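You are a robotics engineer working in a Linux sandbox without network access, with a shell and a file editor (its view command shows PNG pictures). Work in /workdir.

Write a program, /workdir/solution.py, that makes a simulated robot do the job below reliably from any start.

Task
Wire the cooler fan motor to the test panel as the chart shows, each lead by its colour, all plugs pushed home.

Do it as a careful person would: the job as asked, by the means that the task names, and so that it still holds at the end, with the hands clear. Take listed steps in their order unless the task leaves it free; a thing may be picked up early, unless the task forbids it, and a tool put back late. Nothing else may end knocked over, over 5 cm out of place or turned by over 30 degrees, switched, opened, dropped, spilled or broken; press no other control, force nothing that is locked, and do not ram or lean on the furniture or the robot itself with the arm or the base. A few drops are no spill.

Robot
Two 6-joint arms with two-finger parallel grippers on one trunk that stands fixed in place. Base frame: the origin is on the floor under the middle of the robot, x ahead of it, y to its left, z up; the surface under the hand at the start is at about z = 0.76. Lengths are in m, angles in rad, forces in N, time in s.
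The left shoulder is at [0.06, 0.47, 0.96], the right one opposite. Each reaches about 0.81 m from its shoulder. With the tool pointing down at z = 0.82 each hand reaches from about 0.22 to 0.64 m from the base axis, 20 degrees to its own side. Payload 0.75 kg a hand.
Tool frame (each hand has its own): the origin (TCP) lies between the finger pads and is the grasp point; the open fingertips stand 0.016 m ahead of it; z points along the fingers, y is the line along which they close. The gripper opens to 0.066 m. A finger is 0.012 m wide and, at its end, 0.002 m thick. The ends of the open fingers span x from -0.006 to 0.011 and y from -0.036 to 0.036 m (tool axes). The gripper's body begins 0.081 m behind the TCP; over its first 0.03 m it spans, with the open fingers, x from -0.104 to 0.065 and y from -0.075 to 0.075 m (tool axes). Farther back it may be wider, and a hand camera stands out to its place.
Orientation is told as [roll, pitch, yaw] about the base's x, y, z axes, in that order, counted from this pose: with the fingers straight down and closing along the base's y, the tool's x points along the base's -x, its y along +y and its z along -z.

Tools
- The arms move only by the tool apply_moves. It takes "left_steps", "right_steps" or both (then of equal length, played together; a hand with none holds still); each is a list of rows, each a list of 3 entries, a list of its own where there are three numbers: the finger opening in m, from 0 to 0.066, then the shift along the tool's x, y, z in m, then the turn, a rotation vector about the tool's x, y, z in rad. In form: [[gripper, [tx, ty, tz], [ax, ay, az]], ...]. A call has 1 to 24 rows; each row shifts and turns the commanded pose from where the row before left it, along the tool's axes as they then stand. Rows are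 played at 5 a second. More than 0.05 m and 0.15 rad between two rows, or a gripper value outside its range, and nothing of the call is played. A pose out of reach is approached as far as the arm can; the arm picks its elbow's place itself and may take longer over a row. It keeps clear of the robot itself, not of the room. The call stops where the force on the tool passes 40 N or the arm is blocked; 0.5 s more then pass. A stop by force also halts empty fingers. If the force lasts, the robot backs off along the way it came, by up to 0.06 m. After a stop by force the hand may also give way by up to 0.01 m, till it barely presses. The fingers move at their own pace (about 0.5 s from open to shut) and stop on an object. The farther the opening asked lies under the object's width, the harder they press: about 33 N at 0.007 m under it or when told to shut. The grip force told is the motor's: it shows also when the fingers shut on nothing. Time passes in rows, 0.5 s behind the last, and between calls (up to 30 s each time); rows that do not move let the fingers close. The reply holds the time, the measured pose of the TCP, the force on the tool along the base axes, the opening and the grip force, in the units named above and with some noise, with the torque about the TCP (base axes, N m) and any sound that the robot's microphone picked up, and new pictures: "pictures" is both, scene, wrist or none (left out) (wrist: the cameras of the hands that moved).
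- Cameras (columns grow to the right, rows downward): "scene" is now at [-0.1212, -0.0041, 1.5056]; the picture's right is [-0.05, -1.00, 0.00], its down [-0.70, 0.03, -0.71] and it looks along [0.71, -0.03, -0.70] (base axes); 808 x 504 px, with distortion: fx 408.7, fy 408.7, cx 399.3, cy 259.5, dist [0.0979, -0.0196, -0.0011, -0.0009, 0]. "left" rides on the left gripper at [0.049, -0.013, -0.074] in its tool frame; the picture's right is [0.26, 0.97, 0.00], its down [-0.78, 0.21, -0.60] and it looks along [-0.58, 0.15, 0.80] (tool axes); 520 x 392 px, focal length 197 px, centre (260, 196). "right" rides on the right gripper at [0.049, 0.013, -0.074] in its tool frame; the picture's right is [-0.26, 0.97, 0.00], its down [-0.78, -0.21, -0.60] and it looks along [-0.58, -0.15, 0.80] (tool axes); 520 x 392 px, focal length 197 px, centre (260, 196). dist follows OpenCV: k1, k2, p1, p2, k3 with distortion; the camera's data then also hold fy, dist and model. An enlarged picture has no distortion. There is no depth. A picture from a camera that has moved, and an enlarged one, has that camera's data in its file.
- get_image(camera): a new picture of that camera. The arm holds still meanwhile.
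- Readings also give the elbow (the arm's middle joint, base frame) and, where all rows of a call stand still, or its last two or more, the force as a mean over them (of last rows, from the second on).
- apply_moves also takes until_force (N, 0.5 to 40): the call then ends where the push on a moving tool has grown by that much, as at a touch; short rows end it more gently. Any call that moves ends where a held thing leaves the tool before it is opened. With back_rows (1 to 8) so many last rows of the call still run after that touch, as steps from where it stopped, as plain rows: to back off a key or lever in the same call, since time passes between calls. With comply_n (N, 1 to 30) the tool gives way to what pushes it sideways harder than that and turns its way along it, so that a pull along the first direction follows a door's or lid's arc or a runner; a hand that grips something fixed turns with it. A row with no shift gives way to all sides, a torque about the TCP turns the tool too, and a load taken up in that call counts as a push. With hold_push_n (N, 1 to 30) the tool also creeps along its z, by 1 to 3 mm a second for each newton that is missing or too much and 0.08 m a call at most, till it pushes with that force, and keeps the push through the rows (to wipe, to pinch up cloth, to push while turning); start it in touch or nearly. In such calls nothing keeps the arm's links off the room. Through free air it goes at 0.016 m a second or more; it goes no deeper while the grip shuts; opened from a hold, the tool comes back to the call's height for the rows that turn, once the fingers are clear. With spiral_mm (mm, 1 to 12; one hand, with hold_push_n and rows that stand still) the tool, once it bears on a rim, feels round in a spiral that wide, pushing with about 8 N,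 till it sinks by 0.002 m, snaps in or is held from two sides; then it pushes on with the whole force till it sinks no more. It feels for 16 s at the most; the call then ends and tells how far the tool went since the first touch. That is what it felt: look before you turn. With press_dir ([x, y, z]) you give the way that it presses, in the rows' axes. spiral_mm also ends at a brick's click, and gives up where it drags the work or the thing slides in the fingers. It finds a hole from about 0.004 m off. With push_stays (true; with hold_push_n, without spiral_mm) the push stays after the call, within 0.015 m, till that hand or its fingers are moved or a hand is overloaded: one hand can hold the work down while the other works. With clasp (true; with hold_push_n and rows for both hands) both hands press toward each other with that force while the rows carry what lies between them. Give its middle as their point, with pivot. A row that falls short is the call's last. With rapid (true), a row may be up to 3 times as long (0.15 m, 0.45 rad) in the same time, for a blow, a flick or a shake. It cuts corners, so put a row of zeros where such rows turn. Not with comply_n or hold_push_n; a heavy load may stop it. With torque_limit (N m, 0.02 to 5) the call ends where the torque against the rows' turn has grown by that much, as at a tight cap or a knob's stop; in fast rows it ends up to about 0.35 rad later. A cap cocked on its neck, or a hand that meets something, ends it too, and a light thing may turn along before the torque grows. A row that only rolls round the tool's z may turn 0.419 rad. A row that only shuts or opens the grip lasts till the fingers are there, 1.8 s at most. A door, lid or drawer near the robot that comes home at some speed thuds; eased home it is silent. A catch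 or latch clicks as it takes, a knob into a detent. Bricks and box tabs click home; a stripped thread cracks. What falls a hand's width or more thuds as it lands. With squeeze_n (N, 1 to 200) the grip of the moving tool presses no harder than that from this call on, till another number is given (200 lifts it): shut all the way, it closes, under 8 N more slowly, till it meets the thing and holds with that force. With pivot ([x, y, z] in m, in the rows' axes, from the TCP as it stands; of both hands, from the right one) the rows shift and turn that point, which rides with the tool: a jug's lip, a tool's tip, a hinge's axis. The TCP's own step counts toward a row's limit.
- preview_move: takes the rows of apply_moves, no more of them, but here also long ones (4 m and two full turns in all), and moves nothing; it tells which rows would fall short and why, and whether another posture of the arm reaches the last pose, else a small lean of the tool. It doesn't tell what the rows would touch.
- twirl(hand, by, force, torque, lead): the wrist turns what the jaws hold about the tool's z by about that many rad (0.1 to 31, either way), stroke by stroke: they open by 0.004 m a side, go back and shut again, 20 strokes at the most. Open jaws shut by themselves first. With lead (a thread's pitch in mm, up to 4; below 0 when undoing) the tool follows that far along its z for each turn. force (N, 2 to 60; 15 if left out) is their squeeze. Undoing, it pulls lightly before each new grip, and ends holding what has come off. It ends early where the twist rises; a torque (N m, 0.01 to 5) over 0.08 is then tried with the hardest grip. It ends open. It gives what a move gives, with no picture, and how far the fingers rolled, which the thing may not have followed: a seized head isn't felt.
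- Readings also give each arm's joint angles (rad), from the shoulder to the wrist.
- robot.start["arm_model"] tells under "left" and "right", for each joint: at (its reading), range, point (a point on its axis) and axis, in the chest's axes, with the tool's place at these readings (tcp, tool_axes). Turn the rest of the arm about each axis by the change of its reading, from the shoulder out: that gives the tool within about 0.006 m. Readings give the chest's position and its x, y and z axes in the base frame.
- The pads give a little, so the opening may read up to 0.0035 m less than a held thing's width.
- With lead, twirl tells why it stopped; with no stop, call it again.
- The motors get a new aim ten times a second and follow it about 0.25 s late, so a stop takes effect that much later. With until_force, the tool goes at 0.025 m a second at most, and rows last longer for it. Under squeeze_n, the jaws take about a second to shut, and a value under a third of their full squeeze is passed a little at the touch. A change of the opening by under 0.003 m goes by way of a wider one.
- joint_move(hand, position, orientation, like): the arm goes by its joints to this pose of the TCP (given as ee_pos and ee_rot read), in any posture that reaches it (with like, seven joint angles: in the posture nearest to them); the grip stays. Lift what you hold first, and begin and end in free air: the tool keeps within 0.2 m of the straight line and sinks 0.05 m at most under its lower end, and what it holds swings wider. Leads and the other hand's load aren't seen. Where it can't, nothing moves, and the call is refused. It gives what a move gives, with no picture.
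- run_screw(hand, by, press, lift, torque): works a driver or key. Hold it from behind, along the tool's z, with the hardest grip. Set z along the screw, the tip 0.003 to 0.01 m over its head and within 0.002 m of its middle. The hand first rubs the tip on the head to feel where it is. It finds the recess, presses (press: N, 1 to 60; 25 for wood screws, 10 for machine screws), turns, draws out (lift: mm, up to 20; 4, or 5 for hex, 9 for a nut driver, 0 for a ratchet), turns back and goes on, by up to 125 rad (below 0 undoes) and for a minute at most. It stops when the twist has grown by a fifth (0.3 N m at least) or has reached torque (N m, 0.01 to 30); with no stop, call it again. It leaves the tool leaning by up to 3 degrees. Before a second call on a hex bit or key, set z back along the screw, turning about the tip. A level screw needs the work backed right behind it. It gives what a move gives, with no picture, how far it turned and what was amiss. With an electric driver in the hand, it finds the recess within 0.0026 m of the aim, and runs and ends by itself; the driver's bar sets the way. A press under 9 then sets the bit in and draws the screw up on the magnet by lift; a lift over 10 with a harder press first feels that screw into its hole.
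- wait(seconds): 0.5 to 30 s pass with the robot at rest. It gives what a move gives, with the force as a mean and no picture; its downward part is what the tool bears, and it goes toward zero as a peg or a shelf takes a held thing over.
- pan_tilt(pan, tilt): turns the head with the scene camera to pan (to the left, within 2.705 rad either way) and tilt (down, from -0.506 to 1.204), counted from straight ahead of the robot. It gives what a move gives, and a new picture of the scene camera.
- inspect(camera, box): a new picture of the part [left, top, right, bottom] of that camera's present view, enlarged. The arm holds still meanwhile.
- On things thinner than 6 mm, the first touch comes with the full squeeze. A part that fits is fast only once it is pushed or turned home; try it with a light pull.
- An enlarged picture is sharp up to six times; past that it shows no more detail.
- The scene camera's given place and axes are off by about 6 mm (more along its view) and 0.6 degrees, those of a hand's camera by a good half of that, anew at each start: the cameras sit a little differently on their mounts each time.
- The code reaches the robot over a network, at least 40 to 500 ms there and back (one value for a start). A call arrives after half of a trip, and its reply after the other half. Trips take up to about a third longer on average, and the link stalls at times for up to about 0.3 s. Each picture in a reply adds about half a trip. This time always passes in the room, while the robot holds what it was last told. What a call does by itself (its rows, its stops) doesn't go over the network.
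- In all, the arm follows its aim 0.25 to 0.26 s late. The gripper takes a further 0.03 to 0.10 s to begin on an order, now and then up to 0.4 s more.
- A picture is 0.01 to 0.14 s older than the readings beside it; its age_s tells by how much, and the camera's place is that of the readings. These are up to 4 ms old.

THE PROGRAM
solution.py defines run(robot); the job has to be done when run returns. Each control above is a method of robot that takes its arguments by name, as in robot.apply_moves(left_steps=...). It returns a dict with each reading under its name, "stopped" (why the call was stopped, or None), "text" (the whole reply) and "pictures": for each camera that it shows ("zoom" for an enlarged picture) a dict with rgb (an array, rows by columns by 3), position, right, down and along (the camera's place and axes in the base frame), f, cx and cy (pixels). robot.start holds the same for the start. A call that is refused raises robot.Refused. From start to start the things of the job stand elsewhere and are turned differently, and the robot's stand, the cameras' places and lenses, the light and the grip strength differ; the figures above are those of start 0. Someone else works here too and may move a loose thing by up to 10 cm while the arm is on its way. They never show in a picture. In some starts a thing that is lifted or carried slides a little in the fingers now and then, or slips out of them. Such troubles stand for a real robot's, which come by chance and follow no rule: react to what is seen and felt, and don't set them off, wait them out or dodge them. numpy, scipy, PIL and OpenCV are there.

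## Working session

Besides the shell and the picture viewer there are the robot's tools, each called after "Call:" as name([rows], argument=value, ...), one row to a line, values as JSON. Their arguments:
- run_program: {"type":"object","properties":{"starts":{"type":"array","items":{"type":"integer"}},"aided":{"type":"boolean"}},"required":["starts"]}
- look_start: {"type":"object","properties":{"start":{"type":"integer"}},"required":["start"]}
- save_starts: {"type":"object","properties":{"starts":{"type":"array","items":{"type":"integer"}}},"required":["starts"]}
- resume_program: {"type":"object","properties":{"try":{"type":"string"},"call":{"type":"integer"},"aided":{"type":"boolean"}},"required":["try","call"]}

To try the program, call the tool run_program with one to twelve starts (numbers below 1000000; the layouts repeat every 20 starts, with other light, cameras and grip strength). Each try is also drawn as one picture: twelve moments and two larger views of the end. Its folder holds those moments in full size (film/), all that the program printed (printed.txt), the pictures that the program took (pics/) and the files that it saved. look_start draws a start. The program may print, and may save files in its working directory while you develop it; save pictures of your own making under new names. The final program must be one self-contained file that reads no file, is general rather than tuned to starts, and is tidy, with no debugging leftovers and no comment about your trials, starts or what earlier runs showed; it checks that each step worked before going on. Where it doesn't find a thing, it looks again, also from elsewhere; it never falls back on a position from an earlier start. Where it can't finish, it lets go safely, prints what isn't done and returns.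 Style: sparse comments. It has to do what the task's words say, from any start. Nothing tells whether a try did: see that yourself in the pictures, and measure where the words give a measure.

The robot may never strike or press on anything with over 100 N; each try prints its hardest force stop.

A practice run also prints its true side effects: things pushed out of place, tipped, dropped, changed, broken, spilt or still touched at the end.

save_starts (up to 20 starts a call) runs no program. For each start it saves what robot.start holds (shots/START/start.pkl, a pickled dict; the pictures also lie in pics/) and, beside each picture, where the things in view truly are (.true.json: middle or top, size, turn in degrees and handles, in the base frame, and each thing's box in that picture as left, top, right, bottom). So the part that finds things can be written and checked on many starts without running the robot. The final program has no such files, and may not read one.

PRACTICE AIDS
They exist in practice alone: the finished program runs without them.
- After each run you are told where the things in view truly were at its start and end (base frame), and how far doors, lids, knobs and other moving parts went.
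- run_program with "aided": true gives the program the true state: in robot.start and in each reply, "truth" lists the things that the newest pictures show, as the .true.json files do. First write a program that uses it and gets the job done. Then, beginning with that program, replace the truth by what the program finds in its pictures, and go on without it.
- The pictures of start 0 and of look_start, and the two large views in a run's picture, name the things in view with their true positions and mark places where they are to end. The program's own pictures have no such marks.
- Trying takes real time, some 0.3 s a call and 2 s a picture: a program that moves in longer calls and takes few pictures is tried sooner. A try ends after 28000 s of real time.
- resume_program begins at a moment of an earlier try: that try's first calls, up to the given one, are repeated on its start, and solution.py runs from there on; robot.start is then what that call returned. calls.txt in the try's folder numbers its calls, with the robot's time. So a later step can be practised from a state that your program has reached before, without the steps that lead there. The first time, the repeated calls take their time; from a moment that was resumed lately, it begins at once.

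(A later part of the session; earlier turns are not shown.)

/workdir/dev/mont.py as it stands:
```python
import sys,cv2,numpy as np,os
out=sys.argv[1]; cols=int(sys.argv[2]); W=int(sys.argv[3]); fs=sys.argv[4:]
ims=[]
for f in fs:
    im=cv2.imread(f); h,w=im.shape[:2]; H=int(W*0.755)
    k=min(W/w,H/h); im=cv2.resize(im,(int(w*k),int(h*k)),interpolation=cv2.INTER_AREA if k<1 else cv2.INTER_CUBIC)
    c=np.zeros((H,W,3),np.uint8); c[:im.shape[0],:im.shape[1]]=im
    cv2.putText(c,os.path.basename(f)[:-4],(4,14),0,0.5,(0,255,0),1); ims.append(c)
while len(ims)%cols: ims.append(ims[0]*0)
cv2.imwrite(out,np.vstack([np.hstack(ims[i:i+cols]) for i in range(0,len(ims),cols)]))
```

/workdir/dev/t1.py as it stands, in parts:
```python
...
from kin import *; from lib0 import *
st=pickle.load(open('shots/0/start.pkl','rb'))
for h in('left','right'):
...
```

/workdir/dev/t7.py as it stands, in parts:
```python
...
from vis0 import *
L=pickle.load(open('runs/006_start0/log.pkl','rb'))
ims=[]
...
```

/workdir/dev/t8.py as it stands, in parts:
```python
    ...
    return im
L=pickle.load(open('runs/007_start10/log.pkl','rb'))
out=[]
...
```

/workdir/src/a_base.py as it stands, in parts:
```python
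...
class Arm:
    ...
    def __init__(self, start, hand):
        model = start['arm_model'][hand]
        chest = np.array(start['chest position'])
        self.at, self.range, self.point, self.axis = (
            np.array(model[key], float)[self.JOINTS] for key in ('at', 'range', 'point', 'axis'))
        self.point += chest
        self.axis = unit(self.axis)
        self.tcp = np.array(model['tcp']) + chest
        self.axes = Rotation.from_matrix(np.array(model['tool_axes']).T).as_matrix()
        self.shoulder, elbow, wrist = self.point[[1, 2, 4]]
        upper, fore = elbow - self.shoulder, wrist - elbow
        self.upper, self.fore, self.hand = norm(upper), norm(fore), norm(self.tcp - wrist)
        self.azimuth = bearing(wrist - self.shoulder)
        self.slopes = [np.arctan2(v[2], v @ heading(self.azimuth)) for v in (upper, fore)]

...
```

```bash
cd /workdir; cat dev/e5.py; echo ------; cat dev/tv1.py; echo ------; cat dev/tp1.py; echo -----; cat dev/lib0.py | head -150; ls shots/0 shots/0/pics; cat shots/0/pics/*scene.true.json | head -120
```

```text
def run(robot):
    try: main(robot)
    finally: save()
def main(robot):
    b=Bot(robot)
    pickle.dump(robot.start,open('start.pkl','wb'))
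    def jm(h,p,R,**k):
        t=b.last['clock']
        try:
            r=b.call('joint_move',hand=h,position=list(map(float,p)),orientation=R2rpy(R).tolist(),**k); b.cmd[h]=(np.array(p,float),R); b.rep(h,'jm %.1f'%(r['clock']-t),r)
        except robot.Refused as e: print('refused',e)
    jm('left',[0.3,0.42,1.08],toolR(0,0)); jm('right',[0.3,-0.42,1.08],toolR(0,0))
    jm('left',[0.305,0.42,1.08],toolR(0,0)); jm('left',[0.305,0.42,1.08],toolR(0,0))
    b.call('pan_tilt',pan=0.0,tilt=0.9)
    for box in ([150,190,390,340],[300,190,540,340],[450,190,690,340]): b.call('inspect',camera='scene',box=box)
    jm('left',[0.33,0.22,0.93],toolR(-0.8,0.3))
    h='left'; keep=b.cmd[h]
    for yaw,tilt,z,y in [(-90,0,.776,.25),(-90,15,.776,.25),(-90,25,.776,.25),(-90,35,.776,.25),(-120,25,.776,.2),(-60,25,.776,.2),(0,0,.776,.15),(0,25,.776,.15),(0,25,.81,.1),(0,35,.81,.1),(0,30,.83,.1),(-170,20,.776,.15)]:
        b.cmd[h]=keep; R=toolR(np.radians(yaw),np.radians(tilt))
        rows=b.rows(h,np.array([0.3,y,z]),R,n=1,grip=0.026)+b.rows(h,np.array([0.162,y,z]),R,n=23)
        try: r=b.call('preview_move',left_steps=rows)
        except robot.Refused as e: print('refused',e)
    b.cmd[h]=keep
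    jm('left',[0.25,0.25,0.82],toolR(-np.pi/2,0.4))
    b.call('get_image',camera='left'); b.call('inspect',camera='scene',box=[200,200,440,350])
    b.move('left',[0.18,0.25,0.80],toolR(-np.pi/2,0.4),step=0.01,grip=0.026,tag='near',pictures='wrist')
    b.call('inspect',camera='scene',box=[200,200,440,350])
    jm('left',[0.27,0.2,1.05],toolR(0,0)); b.call('apply_moves',left_steps=[[0.066,[0,0,0],[0,0,0]]],pictures='wrist')
    b.call('inspect',camera='left',box=[130,0,390,196])
------
import sys,pickle,time; import numpy as np
exec(open('src/a_base.py').read()+open('src/b_vision.py').read())
np.set_printoptions(precision=4,suppress=True,linewidth=170)
def draw(view,pl,im,col=(0,255,0),hid=None):
    pts,_,_=outline(view,pl.centre,pl.axis)
    for u,v in view.project(pts): cv2.circle(im,(int(u*16),int(v*16)),12,col,-1,cv2.LINE_AA,4)
    u,v=view.project(pl.centre+TIP*pl.axis); cv2.circle(im,(int(u*16),int(v*16)),30,(255,0,255),-1,cv2.LINE_AA,4)
ims=[]
for run in ('006_start0','006_start7','006_start12'):
    L=pickle.load(open(f'runs/{run}/log.pkl','rb')); s0=pickle.load(open(f'runs/{run}/start.pkl','rb'))
    arms={h:Arm(s0,h) for h in HANDS}; W=World(arms); last=s0
    a=arms['left']; q=np.array([[0.3,0.2,1.2,0.5,0.8,-1.0],[0.9,-0.2,1.9,-2.5,-0.8,2.0]]); print('ik',np.abs(a.inverse(*a.pose(q),np.array([1,-1]))-q).max(),a.slack(q),a.loads(q)[0])
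    T={t['name']:t for t in s0['truth']}
    for u,n,dep in(('panel','fan test panel',0.0625),('motor','cooler fan motor',0.065)):
        yaw=np.radians(T[n]['yaw']+90); W.x[W.part[u]]=[*(np.array(T[n]['centre'])-dep*heading(yaw))[:2],yaw]; p=W.part[u]; W.cov[p,p]=np.diag([0.002,0.002,0.01])**2
    for i,(n,k,r) in enumerate(L):
        if 'left_ee_pos' in r: last=r
        for key,p in r.get('pictures',{}).items():
            h=k['camera'] if key=='zoom' else key
            if h=='scene':
                if key=='zoom':
                    v=W.settle(View(p)); t=time.time(); b=dark_discs(v)
                    print(i,'scene',len(b),[(u,find_row(v,b,u,ROWS[u][0])[0]) for u in ROWS],{c:[(x.centre[:2].round(3).tolist(),round(np.degrees(bearing(x.axis))),round(x.score,2)) for x in lying_plugs(v,c,np.array([0.2,-0.6]),np.array([0.65,0.6]))] for c in CHART},round(time.time()-t,1))
                continue
            q=np.array(last[h+'_joint angles'])[Arm.JOINTS]; W.arrive(h,q); v=W.settle(View(p,h,q)); col='blue' if h=='left' else 'black'
            tool=arms[h].pose(q+W.error(h,q)); im=p['rgb'][:,:,::-1].copy()
            if key!='zoom':
                b=dark_discs(v); f=W.match(v,b,list(OWNER)); pre=np.array([v.project(W.socket(s))-f[s] for s in f]); W.learn(v,f)
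                if f: print(i,h,len(b),list(f),'pre',np.abs(pre).max().round(1),'post',np.abs([v.project(W.socket(s))-f[s] for s in f]).max().round(1))
            w=last[h+'_gripper_width']
            if 0.02<w<0.04:
                P=lying_plugs(v,col,tool[0]-0.08,tool[0]+0.08); print(i,'lying',[(x.centre[:2].round(4).tolist(),round(np.degrees(bearing(x.axis))),round(x.score,2)) for x in P],'tcp',tool[0])
                for x in P: draw(v,x,im)
                ims.append(im)
            elif 0.008<w<0.013 and key=='zoom':
                t=time.time(); th=np.radians(20); x=held_plug(v,col,tool,Plug(np.array([0,0,0.009]),np.array([-np.cos(th),0,np.sin(th)]),0))
                print(i,'held',x.centre*1e3,np.degrees(np.arcsin(x.axis[1:])),round(x.score,2),round(time.time()-t,2))
                draw(v,Plug(tool[0]+tool[1]@x.centre,tool[1]@x.axis,0),im)
                s='START' if h=='left' else '2.5 uF'
                if norm(tool[0]-W.socket(s))<0.07:
                    c,sh=fit_disc(v,W.socket(s),W.frame(s)[2],0.006); print('  disc',(c-W.socket(s))*1e3,sh,'tip',(tool[0]+tool[1]@(x.centre+TIP*x.axis)-c)*1e3)
                    for an in np.arange(0,6.28,0.2): u_,v_=v.project(c+DISC*(np.cos(an)*W.frame(s)[2]+np.sin(an)*UP)); cv2.circle(im,(int(u_*16),int(v_*16)),12,(0,0,255),-1,cv2.LINE_AA,4)
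                ims.append(im)
    for h in HANDS: print(h,[np.degrees(W.x[W.part[h,k]]).round(1) for k in('offset','flex')],W.x[W.part[h,'mount']]*1e3)
ims=[cv2.resize(i,(400,302),interpolation=cv2.INTER_AREA) for i in ims]
while len(ims)%5: ims.append(ims[0]*0)
cv2.imwrite('pics/a.png',np.vstack([np.hstack(ims[i:i+5]) for i in range(0,len(ims),5)]))
------
import sys,pickle,time; import numpy as np
exec(''.join(open('src/'+f).read() for f in ('a_base.py','b_vision.py','c_motion.py')))
from scipy.optimize import least_squares,brentq
class R: start=pickle.load(open('shots/10/start.pkl','rb'))
rig=Rig(R); print(hand_spheres(0.026)[19])
D=[(-90,0,.776,.25,.239),(-90,15,.776,.25,.239),(-90,25,.776,.25,.249),(-90,35,.776,.25,.251),(-120,25,.776,.2,.227),(-60,25,.776,.2,.262),(0,0,.776,.15,.203),(0,25,.776,.15,.269),(0,25,.81,.1,.209),(0,35,.81,.1,.263),(0,30,.83,.1,.196),(-170,20,.776,.15,.196)]
def f(x):
    out=[]
    for yaw,tilt,z,y,lim in D:
        q=rig.arms['left'].inverse(np.array([lim,y,z]),stance(np.radians(yaw),np.radians(tilt)),1); c,r=rig.body('left',q,0.026)
        d=box_distance(c,[-1,-1,0],[x[0],1,x[1]])-r; out.append((d.min()-x[2],d.argmin()))
    return np.array(out)
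r=least_squares(lambda x:f(x)[:,0],[0.165,0.822,0.019],x_scale=1e-3); print(r.x,(f(r.x)*[1e3,1]).round(1).T)
-----
import numpy as np, cv2, pickle, time
from scipy.spatial.transform import Rotation as Rot
np.set_printoptions(precision=4, suppress=True, linewidth=160)
R0 = np.diag([-1.0, 1.0, -1.0])
def rpy2R(r): return Rot.from_euler('xyz', r).as_matrix() @ R0
def R2rpy(R): return Rot.from_matrix(R @ R0).as_euler('xyz')
def toolR(yaw, tilt): return rpy2R([0, -tilt, yaw])
LOG=[]
class Bot:
    def __init__(s, robot):
        s.r=robot; s.last=robot.start; s.cmd={}; s.grip={}
        for h in ('left','right'):
            s.cmd[h]=s.pose(h); s.grip[h]=float(np.clip(s.last[h+'_gripper_width'],0,0.066))
        s.n=0
    def pose(s,h): return np.array(s.last[h+'_ee_pos']), rpy2R(s.last[h+'_ee_rot'])
    def call(s,name,**k):
        r=getattr(s.r,name)(**k); s.n+=1
        LOG.append((name,k,r))
        if 'left_ee_pos' in r: s.last=r
        return r
    def rows(s,h,p,R,n=None,step=0.04,ang=0.12,grip=None):
        p0,R0_=s.cmd[h]
        rv=Rot.from_matrix(R0_.T@R).as_rotvec()
        if n is None: n=max(1,int(np.ceil(max(np.linalg.norm(p-p0)/step,np.linalg.norm(rv)/ang))))
        if grip is not None: s.grip[h]=grip
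        out=[]; Rc=R0_
        for i in range(n):
            out.append([s.grip[h],(Rc.T@(p-p0)/n).tolist(),(rv/n).tolist()])
            Rc=Rc@Rot.from_rotvec(rv/n).as_matrix()
        s.cmd[h]=(np.array(p,float),R)
        return out
    def move(s,h,p,R,n=None,step=0.04,ang=0.12,grip=None,tag='',**k):
        rows=s.rows(h,np.array(p,float),R,n,step,ang,grip)
        while rows:
            kk=dict(k)
            if len(rows)>24: kk.pop('pictures',None)
            r=s.call('apply_moves',**{h+'_steps':rows[:24]},**kk); rows=rows[24:]
        s.rep(h,tag,r)
        return r
    def rep(s,h,tag,r):
        pm,Rm=s.pose(h); p,R=s.cmd[h]
        print(s.n,tag,h,'t',r['clock'],'cmd',p,'err mm',(pm-p)*1e3,'deg',np.degrees(Rot.from_matrix(Rm@R.T).as_rotvec()).round(1),'F',r[h+'_force'],'w',r[h+'_gripper_width'],r[h+'_gripper_force'],'STOP',r['stopped'])
def save():
    pickle.dump(LOG,open('log.pkl','wb'))
def proj(z,P):
    v=np.array(P)-z['position']; return np.array([z['cx']+z['f']*(v@z['right'])/(v@z['along']),z['cy']+z['f']*(v@z['down'])/(v@z['along'])]).T
CAM={'left':np.array([0.049,-0.013,-0.074]),'right':np.array([0.049,0.013,-0.074])}
CAX={'left':np.array([[0.26,0.97,0],[-0.78,0.21,-0.60],[-0.58,0.15,0.80]]),'right':np.array([[-0.26,0.97,0],[-0.78,-0.21,-0.60],[-0.58,-0.15,0.80]])}
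def camof(b,h):
    p,R=b.pose(h); a=CAX[h]@R.T
    return dict(position=p+R@CAM[h],right=a[0],down=a[1],along=a[2],f=197.4,cx=260,cy=196)
def zoomat(b,h,P,k):
    u,v=proj(camof(b,h),P); w,hh=260/k,196/k
    u=np.clip(u,w,520-w); v=np.clip(v,hh,392-hh)
    return b.call('inspect',camera=h,box=[int(u-w),int(v-hh),int(u+w),int(v+hh)])
shots/0:
pics
start.pkl

shots/0/pics:
000_left.json
000_left.png
000_left.true.json
000_right.json
000_right.png
000_right.true.json
000_scene.json
000_scene.png
000_scene.true.json
{"time_s": 0.0, "things": [{"name": "red test lead", "centre": [0.353, -0.424, 0.763], "corners": [[0.334, -0.479, 0.762], [0.367, -0.481, 0.762], [0.38, -0.355, 0.766], [0.336, -0.352, 0.766]], "top_z": 0.766, "box": [557, 336, 627, 360]}, {"name": "red banana plug", "centre": [0.338, -0.328, 0.766], "size": [0.011, 0.011, 0.052], "yaw": -6.0, "tilt": 90, "foot_top_z": [0.76, 0.771], "box": [535, 351, 562, 358]}, {"name": "red banana plug", "centre": [0.382, -0.332, 0.766], "size": [0.011, 0.011, 0.052], "yaw": -6.0, "tilt": 90, "foot_top_z": [0.76, 0.771], "box": [531, 333, 557, 340]}, {"name": "yellow test lead", "centre": [0.369, 0.282, 0.762], "corners": [[0.351, 0.382, 0.762], [0.346, 0.167, 0.766], [0.39, 0.167, 0.766], [0.388, 0.383, 0.762]], "top_z": 0.766, "box": [198, 341, 310, 369]}, {"name": "yellow banana plug", "centre": [0.346, 0.143, 0.766], "size": [0.011, 0.011, 0.052], "yaw": -1.0, "tilt": 90, "foot_top_z": [0.76, 0.771], "box": [307, 357, 333, 363]}, {"name": "yellow banana plug", "centre": [0.39, 0.143, 0.766], "size": [0.011, 0.011, 0.052], "yaw": -1.0, "tilt": 90, "foot_top_z": [0.76, 0.771], "box": [309, 339, 335, 345]}, {"name": "blue test lead", "centre": [0.505, 0.413, 0.762], "corners": [[0.45, 0.332, 0.766], [0.491, 0.316, 0.766], [0.547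, 0.481, 0.762], [0.514, 0.494, 0.762]], "top_z": 0.766, "box": [171, 292, 249, 325]}, {"name": "blue banana plug", "centre": [0.441, 0.31, 0.766], "size": [0.011, 0.011, 0.052], "yaw": -22.0, "tilt": 90, "foot_top_z": [0.76, 0.771], "box": [237, 321, 258, 330]}, {"name": "blue banana plug", "centre": [0.482, 0.294, 0.766], "size": [0.011, 0.011, 0.052], "yaw": -22.0, "tilt": 90, "foot_top_z": [0.76, 0.771], "box": [248, 307, 269, 315]}, {"name": "black test lead", "centre": [0.55, -0.406, 0.763], "corners": [[0.527, -0.469, 0.762], [0.559, -0.469, 0.762], [0.581, -0.33, 0.766], [0.538, -0.324, 0.766]], "top_z": 0.766, "box": [520, 269, 585, 289]}, {"name": "black banana plug", "centre": [0.541, -0.3, 0.766], "size": [0.011, 0.011, 0.052], "yaw": -8.0, "tilt": 90, "foot_top_z": [0.76, 0.771], "box": [501, 279, 522, 285]}, {"name": "black banana plug", "centre": [0.584, -0.306, 0.766], "size": [0.011, 0.011, 0.052], "yaw": -8.0, "tilt": 90, "foot_top_z": [0.76, 0.771], "box": [502, 267, 520, 272]}, {"name": "cooler fan motor", "centre": [0.495, 0.141, 0.843], "size": [0.128, 0.13, 0.165], "yaw": -86.0, "tilt": 0, "foot_top_z": [0.76, 0.925], "box": [292, 257, 356, 330]}, {"name": "wiring chart", "centre": [0.535, -0.118, 0.926], "size": [0.27, 0.084, 0.185], "yaw": -89.0, "tilt": 0, "foot_top_z": [0.834, 1.019], "box": [375, 194, 507, 283]}, {"name": "fan test panel", "centre": [0.515, -0.118, 0.797], "size": [0.27, 0.125, 0.074], "yaw": -89.0, "tilt": 0, "foot_top_z": [0.76, 0.834], "box": [380, 276, 504, 317]}, {"name": "green motor cover", "centre": [0.675, 0.075, 0.778], "size": [0.09, 0.086, 0.031], "yaw": 90.0, "tilt": 0, "foot_top_z": [0.763, 0.794], "box": [339, 231, 376, 258]}]}
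```

View /workdir/start0/pics/000_scene.png

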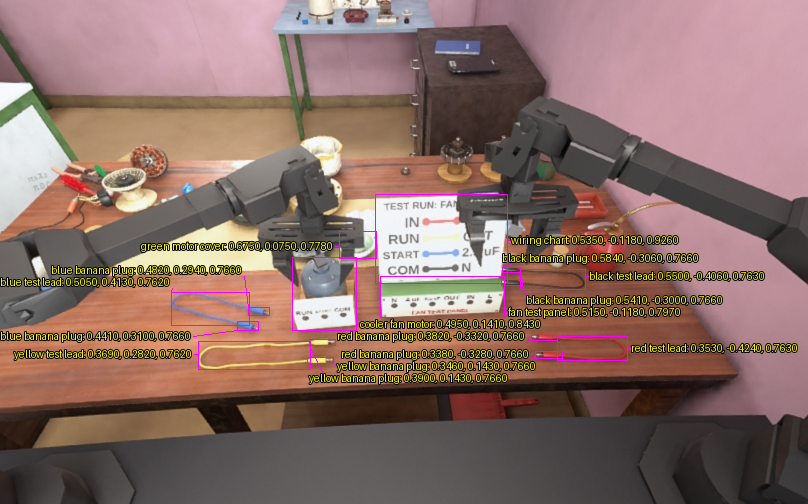

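```bash
cd /workdir; cat > dev/lay.py <<'E'
import json,numpy as np,glob
for s in range(20):
    T={}
    for f in glob.glob(f'shots/{s}/pics/*true.json'):
        for t in json.load(open(f))['things']:
            T[(t['name'],tuple(t['centre']))]=t
    out=[]
    for n in ('cooler fan motor','fan test panel'):
        for k,t in T.items():
            if k[0]==n: out.append('%s %.2f %.2f %d'%(n[0],*t['centre'][:2],t['yaw']+90))
    for c in ('yellow','blue','red','black'):
        out.append(c[:3]+' '+' '.join('(%.2f %.2f %d)'%(*t['centre'][:2],t['yaw']) for k,t in T.items() if k[0]==c+' banana plug'))
    print(s,' | '.join(out))
E
python3 dev/lay.py; ls runs/006_start0 runs/006_start0/pics | head -60; cat dev/e4.py
```

```text
0 c 0.49 0.14 4 | f 0.52 -0.12 1 | yel (0.35 0.14 -1) (0.39 0.14 -1) | blu (0.44 0.31 -22) (0.48 0.29 -22) | red (0.34 -0.33 -6) (0.38 -0.33 -6) | bla (0.54 -0.30 -8) (0.58 -0.31 -8)
1 c 0.39 0.05 2 | f 0.45 -0.17 -6 | yel (0.30 0.21 -7) (0.34 0.20 -7) | blu (0.44 0.20 2) (0.48 0.20 2) | red (0.28 -0.35 12) (0.32 -0.34 12) | bla (0.42 -0.36 1) (0.47 -0.36 1)
2 c 0.38 0.15 2 | f 0.39 -0.08 0 | yel (0.24 0.29 6) (0.29 0.30 6) | blu (0.41 0.30 14) (0.45 0.31 14) | red (0.25 -0.23 -13) (0.29 -0.24 -13) | bla (0.39 -0.30 26) (0.43 -0.28 26)
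3 c 0.43 0.19 3 | f 0.39 -0.04 -10 | yel (0.28 0.24 2) (0.33 0.24 9) | blu (0.32 0.31 42) (0.36 0.32 3) | red (0.24 -0.24 -42) (0.27 -0.26 -39) | bla (0.37 -0.25 -24) (0.41 -0.27 -24)
4 c 0.57 0.10 -4 | f 0.55 -0.14 -6 | yel (0.41 0.24 -28) (0.45 0.22 -29) | blu (0.41 0.12 21) (0.45 0.14 21) | red (0.40 -0.33 1) (0.44 -0.33 1) | bla (0.56 -0.37 21) (0.60 -0.35 21)
5 c 0.51 0.19 7 | f 0.51 -0.05 10 | yel (0.36 0.30 -36) (0.40 0.28 -37) | blu (0.45 0.35 35) (0.49 0.38 32) | red (0.35 -0.23 -11) (0.39 -0.24 -11) | bla (0.45 -0.31 -29) (0.49 -0.33 -29)
6 c 0.47 0.18 0 | f 0.46 -0.04 4 | yel (0.31 0.33 -36) (0.35 0.30 -31) | blu (0.46 0.34 -6) (0.49 0.34 1) | red (0.31 -0.28 -1) (0.35 -0.28 -1) | bla (0.47 -0.24 1) (0.52 -0.24 1)
7 c 0.50 0.20 -8 | f 0.48 -0.04 12 | yel (0.35 0.24 -19) (0.40 0.23 -19) | blu (0.47 0.33 -22) (0.51 0.32 -22) | red (0.37 -0.28 -4) (0.41 -0.28 -4) | bla (0.58 -0.26 -22) (0.62 -0.28 -22)
8 c 0.53 0.15 -5 | f 0.53 -0.10 1 | yel (0.35 0.15 -12) (0.39 0.14 -12) | blu (0.46 0.29 11) (0.51 0.30 11) | red (0.34 -0.34 28) (0.37 -0.32 28) | bla (0.55 -0.37 29) (0.58 -0.35 29)
9 c 0.41 0.09 -12 | f 0.39 -0.15 5 | yel (0.26 0.06 -7) (0.30 0.05 -7) | blu (0.39 0.26 -6) (0.43 0.26 -6) | red (0.25 -0.39 15) (0.29 -0.38 15) | bla (0.41 -0.35 -27) (0.46 -0.37 -27)
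10 c 0.40 0.12 -5 | f 0.41 -0.11 4 | yel (0.22 0.14 -21) (0.27 0.12 -21) | blu (0.40 0.32 -35) (0.44 0.29 -35) | red (0.28 -0.36 6) (0.33 -0.35 6) | bla (0.46 -0.36 -9) (0.50 -0.36 -8)
11 c 0.44 0.11 4 | f 0.48 -0.13 1 | yel (0.27 0.14 -2) (0.32 0.14 -2) | blu (0.39 0.31 -22) (0.43 0.29 -22) | red (0.28 -0.32 19) (0.32 -0.30 19) | bla (0.49 -0.35 27) (0.53 -0.33 27)
12 c 0.51 0.20 1 | f 0.51 -0.06 -5 | yel (0.38 0.32 23) (0.42 0.34 23) | blu (0.50 0.35 -6) (0.54 0.35 -6) | red (0.32 -0.27 12) (0.36 -0.26 12) | bla (0.53 -0.25 -32) (0.56 -0.28 -32)
13 c 0.40 0.20 6 | f 0.41 -0.04 4 | yel (0.26 0.33 -11) (0.30 0.32 -11) | blu (0.41 0.34 -1) (0.45 0.34 -1) | red (0.27 -0.29 -12) (0.31 -0.30 -12) | bla (0.36 -0.24 -8) (0.41 -0.24 -8)
14 c 0.39 0.14 3 | f 0.41 -0.10 0 | yel (0.23 0.23 1) (0.27 0.23 1) | blu (0.36 0.31 -23) (0.40 0.29 -23) | red (0.24 -0.32 11) (0.29 -0.32 11) | bla (0.38 -0.30 8) (0.42 -0.29 9)
15 c 0.46 0.20 -5 | f 0.44 -0.04 -6 | yel (0.33 0.34 -30) (0.37 0.32 -29) | blu (0.46 0.35 150) (0.50 0.34 -92) | red (0.30 -0.27 -35) (0.34 -0.30 -35) | bla (0.50 -0.30 -11) (0.54 -0.30 -11)
16 c 0.40 0.07 -4 | f 0.41 -0.16 4 | yel (0.27 0.16 -148) (0.30 0.19 -137) | blu (0.41 0.25 -16) (0.46 0.24 -16) | red (0.27 -0.39 5) (0.31 -0.39 5) | bla (0.40 -0.38 23) (0.44 -0.36 23)
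17 c 0.47 0.20 -5 | f 0.48 -0.05 1 | yel (0.28 0.23 -10) (0.32 0.22 -10) | blu (0.47 0.37 -10) (0.51 0.36 -10) | red (0.34 -0.28 -22) (0.38 -0.29 -22) | bla (0.43 -0.31 34) (0.47 -0.29 35)
18 c 0.46 0.15 1 | f 0.45 -0.09 -8 | yel (0.27 0.24 1) (0.31 0.24 1) | blu (0.41 0.27 -13) (0.45 0.26 -13) | red (0.29 -0.30 5) (0.34 -0.30 5) | bla (0.44 -0.34 -18) (0.48 -0.35 -18)
19 c 0.46 0.15 4 | f 0.44 -0.09 -3 | yel (0.32 0.22 -2) (0.36 0.22 -1) | blu (0.37 0.33 -23) (0.41 0.32 -24) | red (0.29 -0.26 16) (0.34 -0.24 16) | bla (0.46 -0.27 -19) (0.50 -0.28 -19)
runs/006_start0:
calls.txt
film
film.png
log.pkl
pics
printed.txt
solution.py
start.pkl

runs/006_start0/pics:
000_left.json
000_left.png
000_right.json
000_right.png
000_scene.json
000_scene.png
003_scene.json
003_scene.png
004_left.json
004_left.png
005_left.json
005_left.png
006_left.json
006_left.png
008_left.json
008_left.png
009_left.json
009_left.png
010_left.json
010_left.png
013_left.json
013_left.png
014_zoom.json
014_zoom.png
015_left.json
015_left.png
020_zoom.json
020_zoom.png
021_left.json
021_left.png
023_left.json
023_left.png
025_zoom.json
025_zoom.png
031_right.json
031_right.png
033_right.json
033_right.png
034_right.json
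034_right.png
035_right.json
035_right.png
036_right.json
036_right.png
038_right.json
038_right.png
040_right.json
040_right.png
042_zoom.json
def run(robot):
    try: main(robot)
    finally: save()
def frame(a,dep):
    yaw=np.radians(a['yaw']+90); d=np.array([np.cos(yaw),np.sin(yaw),0]); e=np.array([-d[1],d[0],0])
    o=np.array(a['centre'])-dep*d; o[2]=0.8
    return o,d,e,yaw
def both(b,tl,tr,**k):
    n=1
    for h,t in(('left',tl),('right',tr)):
        p0,R0_=b.cmd[h]; n=max(n,int(np.ceil(max(np.linalg.norm(t[0]-p0)/0.045,Rot.from_matrix(R0_.T@t[1]).magnitude()/0.14))))
    b.call('apply_moves',left_steps=b.rows('left',tl[0],tl[1],n=n),right_steps=b.rows('right',tr[0],tr[1],n=n),**k)
def main(robot):
    b=Bot(robot)
    T={}
    for a in robot.start['truth']: T.setdefault(a['name'],[]).append(a)
    pickle.dump(robot.start,open('start.pkl','wb'))
    F={'left':frame(T['cooler fan motor'][0],0.065),'right':frame(T['fan test panel'][0],0.0625)}
    park={'left':(np.array([0.3,0.42,1.08]),toolR(0,0)),'right':(np.array([0.3,-0.42,1.08]),toolR(0,0))}
    both(b,(b.cmd['left'][0]*[0.8,1,0]+[0,0,1.1],toolR(0,0)),(b.cmd['right'][0]*[0.8,1,0]+[0,0,1.1],toolR(0,0)))
    both(b,park['left'],park['right'])
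    b.call('pan_tilt',pan=0.0,tilt=0.9)
    o,d,e,yaw=F['right']
    for h,sg in(('left',1),('right',-1)):
        for az,el,dist,lat in ((65,30,0.42,0.05),(50,45,0.33,0.08),(45,30,0.27,0.08),(15,45,0.24,0.09),(0,50,0.21,0.05),(25,58,0.27,0.06)):
            az=-sg*np.radians(az); el=np.radians(el)
            v=np.cos(el)*(np.cos(az)*d+np.sin(az)*e)-np.sin(el)*np.array([0,0,1])
            Ro=toolR(yaw+az,np.pi/2-el-np.radians(12))
            b.move(h,o+sg*lat*e-dist*v-Ro@CAM[h],Ro,step=0.048,ang=0.14,tag='cal',pictures='wrist')
        th=np.radians(20)
        pl=min(T[('blue' if h=='left' else 'black')+' banana plug'],key=lambda a:a['centre'][0])
        c=np.array(pl['centre']); py=np.radians(pl['yaw']-90*sg)
        R=toolR(py,th); pd=np.array([np.cos(py),np.sin(py),0]); g=c-0.006*pd
        b.move(h,g+[0,0,0.2],R,grip=0.03,step=0.048,ang=0.14,tag='above')
        b.move(h,g+[0,0,0.05],R,step=0.048,tag='above',pictures='wrist')
        zoomat(b,h,c,2.2)
        r=b.move(h,g+[0,0,-0.01],R,step=0.01,tag='down',until_force=6,pictures='wrist')
        r=b.call('apply_moves',**{h+'_steps':[[0.03,[0,0,0],[0,0,0]]]}); b.rep(h,'still',r)
        b.cmd[h]=b.pose(h)
        r=b.call('apply_moves',**{h+'_steps':[[0.0,[0,0,0],[0,0,0]]]}); b.rep(h,'shut',r); b.grip[h]=0.0
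        r=b.move(h,g+[0,0,0.12],R,tag='lift')
        b.call('inspect',camera=h,box=[195,110,325,208])
        oo,dd,ee,yy=F[h]; R=toolR(yy,th); s=oo+(0 if h=='left' else 0.021)*ee
        b.move(h,s-0.08*dd+[0,0,0.11],R,tag='survey',pictures='wrist')
        b.move(h,s-0.055*dd+[0,0,0.012],R,tag='front',pictures='wrist')
        b.move(h,s-0.044*dd+[0,0,0.012],R,tag='front')
        b.call('inspect',camera=h,box=[180,115,340,235])
        b.move(h,s-0.09*dd+[0,0,-0.02],R,tag='lay')
        b.move(h,s-0.09*dd+[0,0,-0.02],R,n=1,grip=0.066,tag='open')
        b.move(h,s-0.12*dd+[0,0,0.25],R,step=0.048,tag='up')
        b.move(h,*park[h],step=0.048,ang=0.14,tag='park')
    b.call('get_image',camera='scene')
    for box in ([150,190,390,340],[300,190,540,340],[450,190,690,340]): b.call('inspect',camera='scene',box=box)
```

```bash
cd /workdir; python3 dev/mont.py pics/a.png 3 660 shots/{1,3,4,8,10,14}/pics/000_scene.png
```

```text
(no output)
```

View /workdir/pics/a.png

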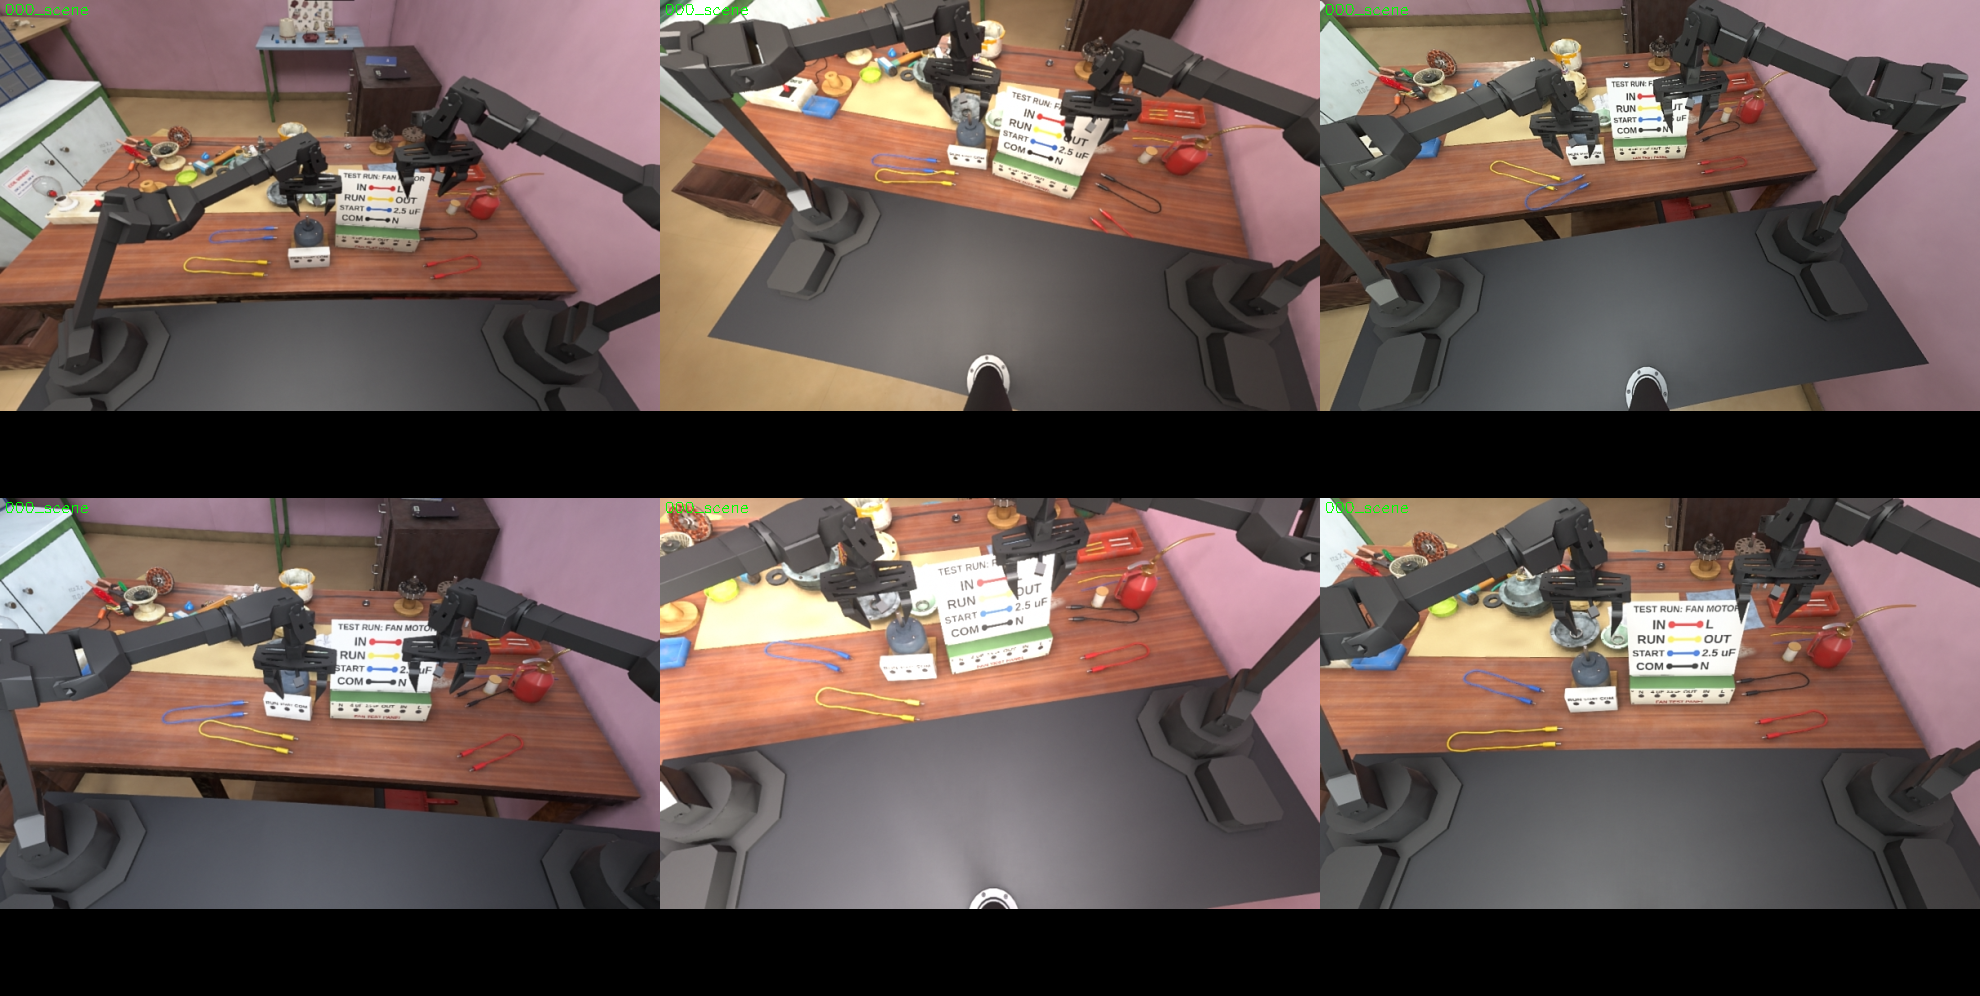

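```bash
cd /workdir; cat dev/e3.py; cat runs/005_start0/printed.txt | tail -40; python3 - <<'E'
import pickle
L=pickle.load(open('runs/005_start0/log.pkl','rb'))
for n,k,r in L:
    if 'hold_push_n' in k or 'until_force' in k: print({a:b for a,b in k.items() if 'steps' not in a}, list(r.keys())); print(r['text'][:900]); print()
for n,k,r in L:
    if n in('inspect','get_image'): print(n,list(r.keys()),r['text'][:300]); break
E
```

```text
def run(robot):
    try: main(robot)
    finally: save()
def main(robot):
    b=Bot(robot)
    yaw=np.radians(4); d=np.array([np.cos(yaw),np.sin(yaw),0]); e=np.array([-d[1],d[0],0])
    s=np.array([0.495,0.141,0.8])-0.065*d+0.04*e
    R=toolR(yaw,np.radians(20)); p=s-0.055*d+[0,0,0.010]
    b.cmd['left']=(p,R); b.grip['left']=0.0
    def look():
        b.call('inspect',camera='right',box=[255,85,345,153]); b.call('inspect',camera='left',box=[205,150,305,225])
    b.move('left',p+0.012*d,R,step=0.006,tag='near'); look()
    for k in (0.018,0.024,0.030):
        b.move('left',p+k*d,R,step=0.003,tag='push'); b.call('inspect',camera='right',box=[255,85,345,153])
    r=b.call('apply_moves',left_steps=[[0,[0,0,0],[0,0,0]]]*6,hold_push_n=15,spiral_mm=5,press_dir=(R.T@d).tolist()); print(r['text'][:900]); look()
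1 near left t 23.2 cmd [0.3845 0.1734 0.81  ] err mm [-0.8728 -0.8689  2.5   ] deg [-0.5 -0.1  0. ] F [-5.7, 4.9, 1.0] w 0.0101 32.9 STOP None
4 push left t 25.0 cmd [0.3905 0.1738 0.81  ] err mm [-1.1582 -1.3874  2.8   ] deg [-0.5 -0.1  0. ] F [-5.5, 5.2, 1.3] w 0.0101 32.3 STOP None
6 push left t 26.6 cmd [0.3964 0.1742 0.81  ] err mm [-4.2436 -2.1059  1.7   ] deg [-0.4  0.1 -0.1] F [-7.6, 6.5, 2.2] w 0.0101 32.4 STOP None
8 push left t 28.2 cmd [0.4024 0.1746 0.81  ] err mm [-6.829  -5.1245  1.9   ] deg [-0.3  0.1 -0.7] F [-6.2, 3.6, 2.5] w 0.0101 32.5 STOP None
clock: 36.3
left_ee_pos: [0.4072, 0.1699, 0.8129]
left_ee_rot: [0.01, -0.313, 0.047]
left_force: [2.2, -2.4, 4.5]
left_mean force: [-14.14, 6.03, 4.35]
left_moment: [0.16, 0.09, 0.13]
left_gripper_width: 0.0101
left_gripper_force: 32.8
left_joint angles: [0.817, 0.478, 0.0, 1.803, -0.382, 0.698, 1.14]
left_elbow: [0.1907, 0.3325, 1.1996]
right_ee_pos: [0.375, 0.0493, 0.8961]
right_ee_rot: [-0.002, -0.78, 1.082]
right_force: [-1.3, -1.4, -0.4]
right_mean force: [-2.34, -4.11, 1.5]
right_moment: [0.16, -0.14, -0.01]
right_gripper_width: 0.0662
right_gripper_force: 0.1
right_joint angles: [1.009, 0.543, 0.0, 1.541, 0.178, 0.283, -0.225]
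right_elbow: [0.1702, -0.2963, 1.1866]
left joints allow a turn about the tool's z of: [4.189, -1.92]
the left tool went since the first touch: [0.0088, 0.0006, 0.0009]
chest position: [-0.0003, 0.0001, 0.9602]
chest axes: [[1.0, 0.0, 0.0002], [0.0, 1.0, 0.0
{'hold_push_n': 15, 'spiral_mm': 5, 'press_dir': [-0.9396926207859082, 7.439164649792147e-18, 0.34202014332566866]} ['stopped', 'text', 'clock', 'left_ee_pos', 'left_ee_rot', 'left_force', 'left_mean force', 'left_moment', 'left_gripper_width', 'left_gripper_force', 'left_joint angles', 'left_elbow', 'right_ee_pos', 'right_ee_rot', 'right_force', 'right_mean force', 'right_moment', 'right_gripper_width', 'right_gripper_force', 'right_joint angles', 'right_elbow', "left joints allow a turn about the tool's z of", 'the left tool went since the first touch', 'chest position', 'chest axes', 'head pan, tilt', 'heard', 'stopped in row 6 (left hand)', 'pictures']
clock: 36.3
left_ee_pos: [0.4072, 0.1699, 0.8129]
left_ee_rot: [0.01, -0.313, 0.047]
left_force: [2.2, -2.4, 4.5]
left_mean force: [-14.14, 6.03, 4.35]
left_moment: [0.16, 0.09, 0.13]
left_gripper_width: 0.0101
left_gripper_force: 32.8
left_joint angles: [0.817, 0.478, 0.0, 1.803, -0.382, 0.698, 1.14]
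left_elbow: [0.1907, 0.3325, 1.1996]
right_ee_pos: [0.375, 0.0493, 0.8961]
right_ee_rot: [-0.002, -0.78, 1.082]
right_force: [-1.3, -1.4, -0.4]
right_mean force: [-2.34, -4.11, 1.5]
right_moment: [0.16, -0.14, -0.01]
right_gripper_width: 0.0662
right_gripper_force: 0.1
right_joint angles: [1.009, 0.543, 0.0, 1.541, 0.178, 0.283, -0.225]
right_elbow: [0.1702, -0.2963, 1.1866]
left joints allow a turn about the tool's z of: [4.189, -1.92]
the left tool went since the first touch: [0.0088, 0.0006, 0.0009]
chest position: [-0.0003, 0.0001, 0.9602]
chest axes: [[1.0, 0.0, 0.0002], [0.0, 1.0, 0.0

inspect ['stopped', 'text', '5.76 times; it has an f, cx and cy of its own', 'pictures'] 5.76 times; it has an f, cx and cy of its own
```

```bash
cd /workdir; python3 - <<'E'
import pickle
L=pickle.load(open('runs/005_start0/log.pkl','rb'))
for n,k,r in L:
    if 'hold_push_n' in k: print(r['text'][900:]); print(repr(r['heard']),repr(r['stopped']))
L=pickle.load(open('runs/006_start0/log.pkl','rb'))
for n,k,r in L:
    if 'until_force' in k: print(repr(r['stopped']),r['text'][-500:]); break
for n,k,r in L:
    if n=='get_image': print(n,list(r.keys()),r['text'][:300], {k:v for k,v in list(r['pictures'].values())[0].items() if k!='rgb'}); break
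for n,k,r in L:
    if n=='pan_tilt': print(n,list(r.keys()), {k:v for k,v in list(r['pictures'].values())[0].items() if k!='rgb'}); break
for n,k,r in L:
    if n=='inspect' and k['camera']=='scene': print(n,k,list(r.keys()), {k:v for k,v in list(r['pictures'].values())[0].items() if k!='rgb'},list(r['pictures'].values())[0]['rgb'].shape); break
L=pickle.load(open('runs/007_start10/log.pkl','rb'))
for n,k,r in L:
    if n=='preview_move': print(n,{a:b for a,b in r.items() if a!='text'}); break
s=pickle.load(open('shots/0/start.pkl','rb')); print(s['arm_model']['left'])
E
cat runs/006_start0/calls.txt | head -20
```

```text
], [-0.0002, 0.0, 1.0]]
head pan, tilt: [-0.047, 0.777]
heard: snap
stopped in row 6 (left hand): it sank and bears again, or is held from two sides; the commanded pose is now the measured one
'snap' 'stopped in row 6 (left hand): it sank and bears again, or is held from two sides; the commanded pose is now the measured one'
"stopped in row 7 (left hand): the force on the tool changed by as much as was asked; the commanded pose now lies on the row's line, as far along as the tool got" 62
right_gripper_force: 0.1
right_joint angles: [0.19, -0.37, 0.0, 1.881, 0.009, 1.637, 0.194]
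right_elbow: [0.0061, -0.4816, 1.2618]
left joints allow a turn about the tool's z of: [0.873, -5.061]
chest position: [-0.0002, 0.0001, 0.9602]
chest axes: [[1.0, 0.0, 0.0], [0.0, 1.0, 0.0001], [0.0, -0.0001, 1.0]]
head pan, tilt: [0.0, 0.902]
stopped in row 7 (left hand): the force on the tool changed by as much as was asked; the commanded pose now lies on the row's line, as far along as the tool got
get_image ['stopped', 'text', 'taken', 'truth', 'pictures'] taken {'position': array([-1.2800e-01, -1.0000e-04,  1.4953e+00]), 'right': array([-4.e-04, -1.e+00,  0.e+00]), 'down': array([-7.846e-01,  3.000e-04, -6.201e-01]), 'along': array([ 6.201e-01, -2.000e-04, -7.846e-01]), 'f': 408.7, 'cx': 399.3, 'cy': 259.5, 'fy': 408.7, 'dist': array([ 0.0979, -0.0196, -0.0011, -0.0009,  0.    ]), 'model': 'radial', 'age_s': 0.099}
pan_tilt ['stopped', 'text', 'clock', 'left_ee_pos', 'left_ee_rot', 'left_force', 'left_moment', 'left_gripper_width', 'left_gripper_force', 'left_joint angles', 'left_elbow', 'right_ee_pos', 'right_ee_rot', 'right_force', 'right_moment', 'right_gripper_width', 'right_gripper_force', 'right_joint angles', 'right_elbow', 'chest position', 'chest axes', 'head pan, tilt', 'truth', 'pictures'] {'position': array([-1.2790e-01, -1.0000e-04,  1.4953e+00]), 'right': array([-4.e-04, -1.e+00,  0.e+00]), 'down': array([-7.845e-01,  3.000e-04, -6.201e-01]), 'along': array([ 6.201e-01, -2.000e-04, -7.845e-01]), 'f': 408.7, 'cx': 399.3, 'cy': 259.5, 'fy': 408.7, 'dist': array([ 0.0979, -0.0196, -0.0011, -0.0009,  0.    ]), 'model': 'radial', 'age_s': 0.111}
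inspect {'camera': 'scene', 'box': [150, 190, 390, 340]} ['stopped', 'text', '3.39 times; it has an f, cx and cy of its own', 'truth', 'pictures'] {'position': array([-1.2800e-01, -1.0000e-04,  1.4953e+00]), 'right': array([-3.e-04, -1.e+00,  0.e+00]), 'down': array([-7.846e-01,  3.000e-04, -6.201e-01]), 'along': array([ 6.201e-01, -2.000e-04, -7.846e-01]), 'f': 1385.0, 'cx': 828.3, 'cy': 234.4, 'age_s': 0.114} (507, 808, 3)
preview_move {'stopped': None, 'left hand would fall short': "row 12, 13, 14, 15, 16, 17, 18, 19, 20, 21, 22, 23, 24 (row 12: the arm would meet the robot's body; short by 0.005 m and 0.0 rad; no clear posture reaches the last pose from here)", 'truth': [{'name': 'red test lead', 'centre': [0.319, -0.45, 0.763], 'corners': [[0.288, -0.382, 0.766], [0.312, -0.508, 0.762], [0.344, -0.502, 0.762], [0.331, -0.377, 0.766]], 'top_z': 0.766}, {'name': 'red banana plug', 'centre': [0.285, -0.358, 0.766], 'size': [0.011, 0.011, 0.052], 'yaw': 6.0, 'tilt': 90, 'foot_top_z': [0.76, 0.771]}, {'name': 'red banana plug', 'centre': [0.328, -0.353, 0.766], 'size': [0.011, 0.011, 0.052], 'yaw': 6.0, 'tilt': 90, 'foot_top_z': [0.76, 0.771]}, {'name': 'yellow test lead', 'centre': [0.292, 0.259, 0.762], 'corners': [[0.232, 0.158, 0.766], [0.273, 0.143, 0.766], [0.344, 0.347, 0.762], [0.309, 0.359, 0.762]], 'top_z': 0.766}, {'name': 'yellow banana plug', 'centre': [0.223, 0.136, 0.766], 'size': [0.011, 0.011, 0.052], 'yaw': -21.0, 'tilt': 90, 'foot_top_z': [0.76, 0.771]}, {'name': 'yellow banana plug', 'centre': [0.265, 0.12, 0.766], 'size': [0.011, 0.011, 0.052], 'yaw': -21.0, 'tilt': 90, 'foot_top_z': [0.76, 0.771]}, {'name': 'blue test lead', 'centre': [0.471, 0.415, 0.762], 'corners': [[0.416, 0.34, 0.766], [0.452, 0.315, 0.766], [0.512, 0.483, 0.762], [0.484, 0.498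, 0.762]], 'top_z': 0.766}, {'name': 'blue banana plug', 'centre': [0.403, 0.32, 0.766], 'size': [0.011, 0.011, 0.052], 'yaw': -35.0, 'tilt': 90, 'foot_top_z': [0.76, 0.771]}, {'name': 'blue banana plug', 'centre': [0.439, 0.295, 0.766], 'size': [0.011, 0.011, 0.052], 'yaw': -35.0, 'tilt': 90, 'foot_top_z': [0.76, 0.771]}, {'name': 'black test lead', 'centre': [0.456, -0.461, 0.763], 'corners': [[0.423, -0.518, 0.762], [0.457, -0.523, 0.762], [0.498, -0.387, 0.766], [0.455, -0.381, 0.766]], 'top_z': 0.766}, {'name': 'black banana plug', 'centre': [0.458, -0.357, 0.766], 'size': [0.011, 0.011, 0.052], 'yaw': -9.0, 'tilt': 90, 'foot_top_z': [0.76, 0.771]}, {'name': 'black banana plug', 'centre': [0.501, -0.363, 0.766], 'size': [0.011, 0.011, 0.052], 'yaw': -8.0, 'tilt': 90, 'foot_top_z': [0.76, 0.771]}, {'name': 'cooler fan motor', 'centre': [0.401, 0.117, 0.843], 'size': [0.128, 0.13, 0.165], 'yaw': -95.0, 'tilt': 0, 'foot_top_z': [0.76, 0.925]}, {'name': 'grey motor cover', 'centre': [0.603, 0.205, 0.778], 'size': [0.135, 0.128, 0.031], 'yaw': 90.0, 'tilt': 0, 'foot_top_z': [0.763, 0.794]}, {'name': 'green motor cover', 'centre': [0.575, 0.075, 0.778], 'size': [0.09, 0.086, 0.031], 'yaw': 90.0, 'tilt': 0, 'foot_top_z': [0.763, 0.794]}, {'name': 'wiring chart', 'centre': [0.426, -0.11, 0.926], 'size': [0.27, 0.084, 0.185], 'yaw': -86.0, 'tilt': 0, 'foot_top_z': [0.834, 1.019]}], 'pictures': {}}
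{'at': [0.92328, 0.3646, 0.00017, 1.19415, 0.0007, 1.59907, 0.91857], 'range': [[-3.05433, 3.05433], [-1.81514, 1.22173], [0.0, 0.0], [0.03491, 3.10669], [-3.05433, 3.05433], [-1.8326, 2.19911], [-3.05433, 3.05433]], 'point': [[0.06, 0.47, -0.048], [0.06, 0.47, 0.0], [0.06, 0.47, 0.0], [0.1581, 0.3403, 0.259], [0.2787, 0.1808, 0.2614], [0.339, 0.101, 0.2626], [0.3379, 0.1023, 0.1579]], 'axis': [[0.0, 0.0, -1.0], [0.7976, 0.6032, 0.0], [0.0, 0.0, 0.0], [0.7976, 0.6032, 0.0], [-0.6031, 0.7976, -0.012], [0.7976, 0.6032, -0.0007], [0.0104, -0.0126, 0.9999]], 'slides': [False, False, False, False, False, False, False], 'tcp': [0.337, 0.1035, 0.0629], 'tool_axes': [[-0.9999, 0.0039, 0.0096], [0.004, 0.9999, 0.0126], [-0.0096, 0.0126, -0.9999]]}
1 1.4 s apply_moves
2 3.7 s apply_moves
3 5.0 s pan_tilt
4 7.8 s apply_moves
5 9.3 s apply_moves
6 10.9 s apply_moves
7 12.8 s apply_moves
8 14.1 s apply_moves
9 15.9 s apply_moves
10 18.9 s apply_moves
11 20.5 s apply_moves
12 20.8 s inspect
13 23.8 s apply_moves
14 24.8 s apply_moves
15 25.9 s apply_moves
16 27.3 s apply_moves
17 27.5 s inspect
18 32.1 s apply_moves
19 33.6 s apply_moves
20 34.6 s apply_moves
```

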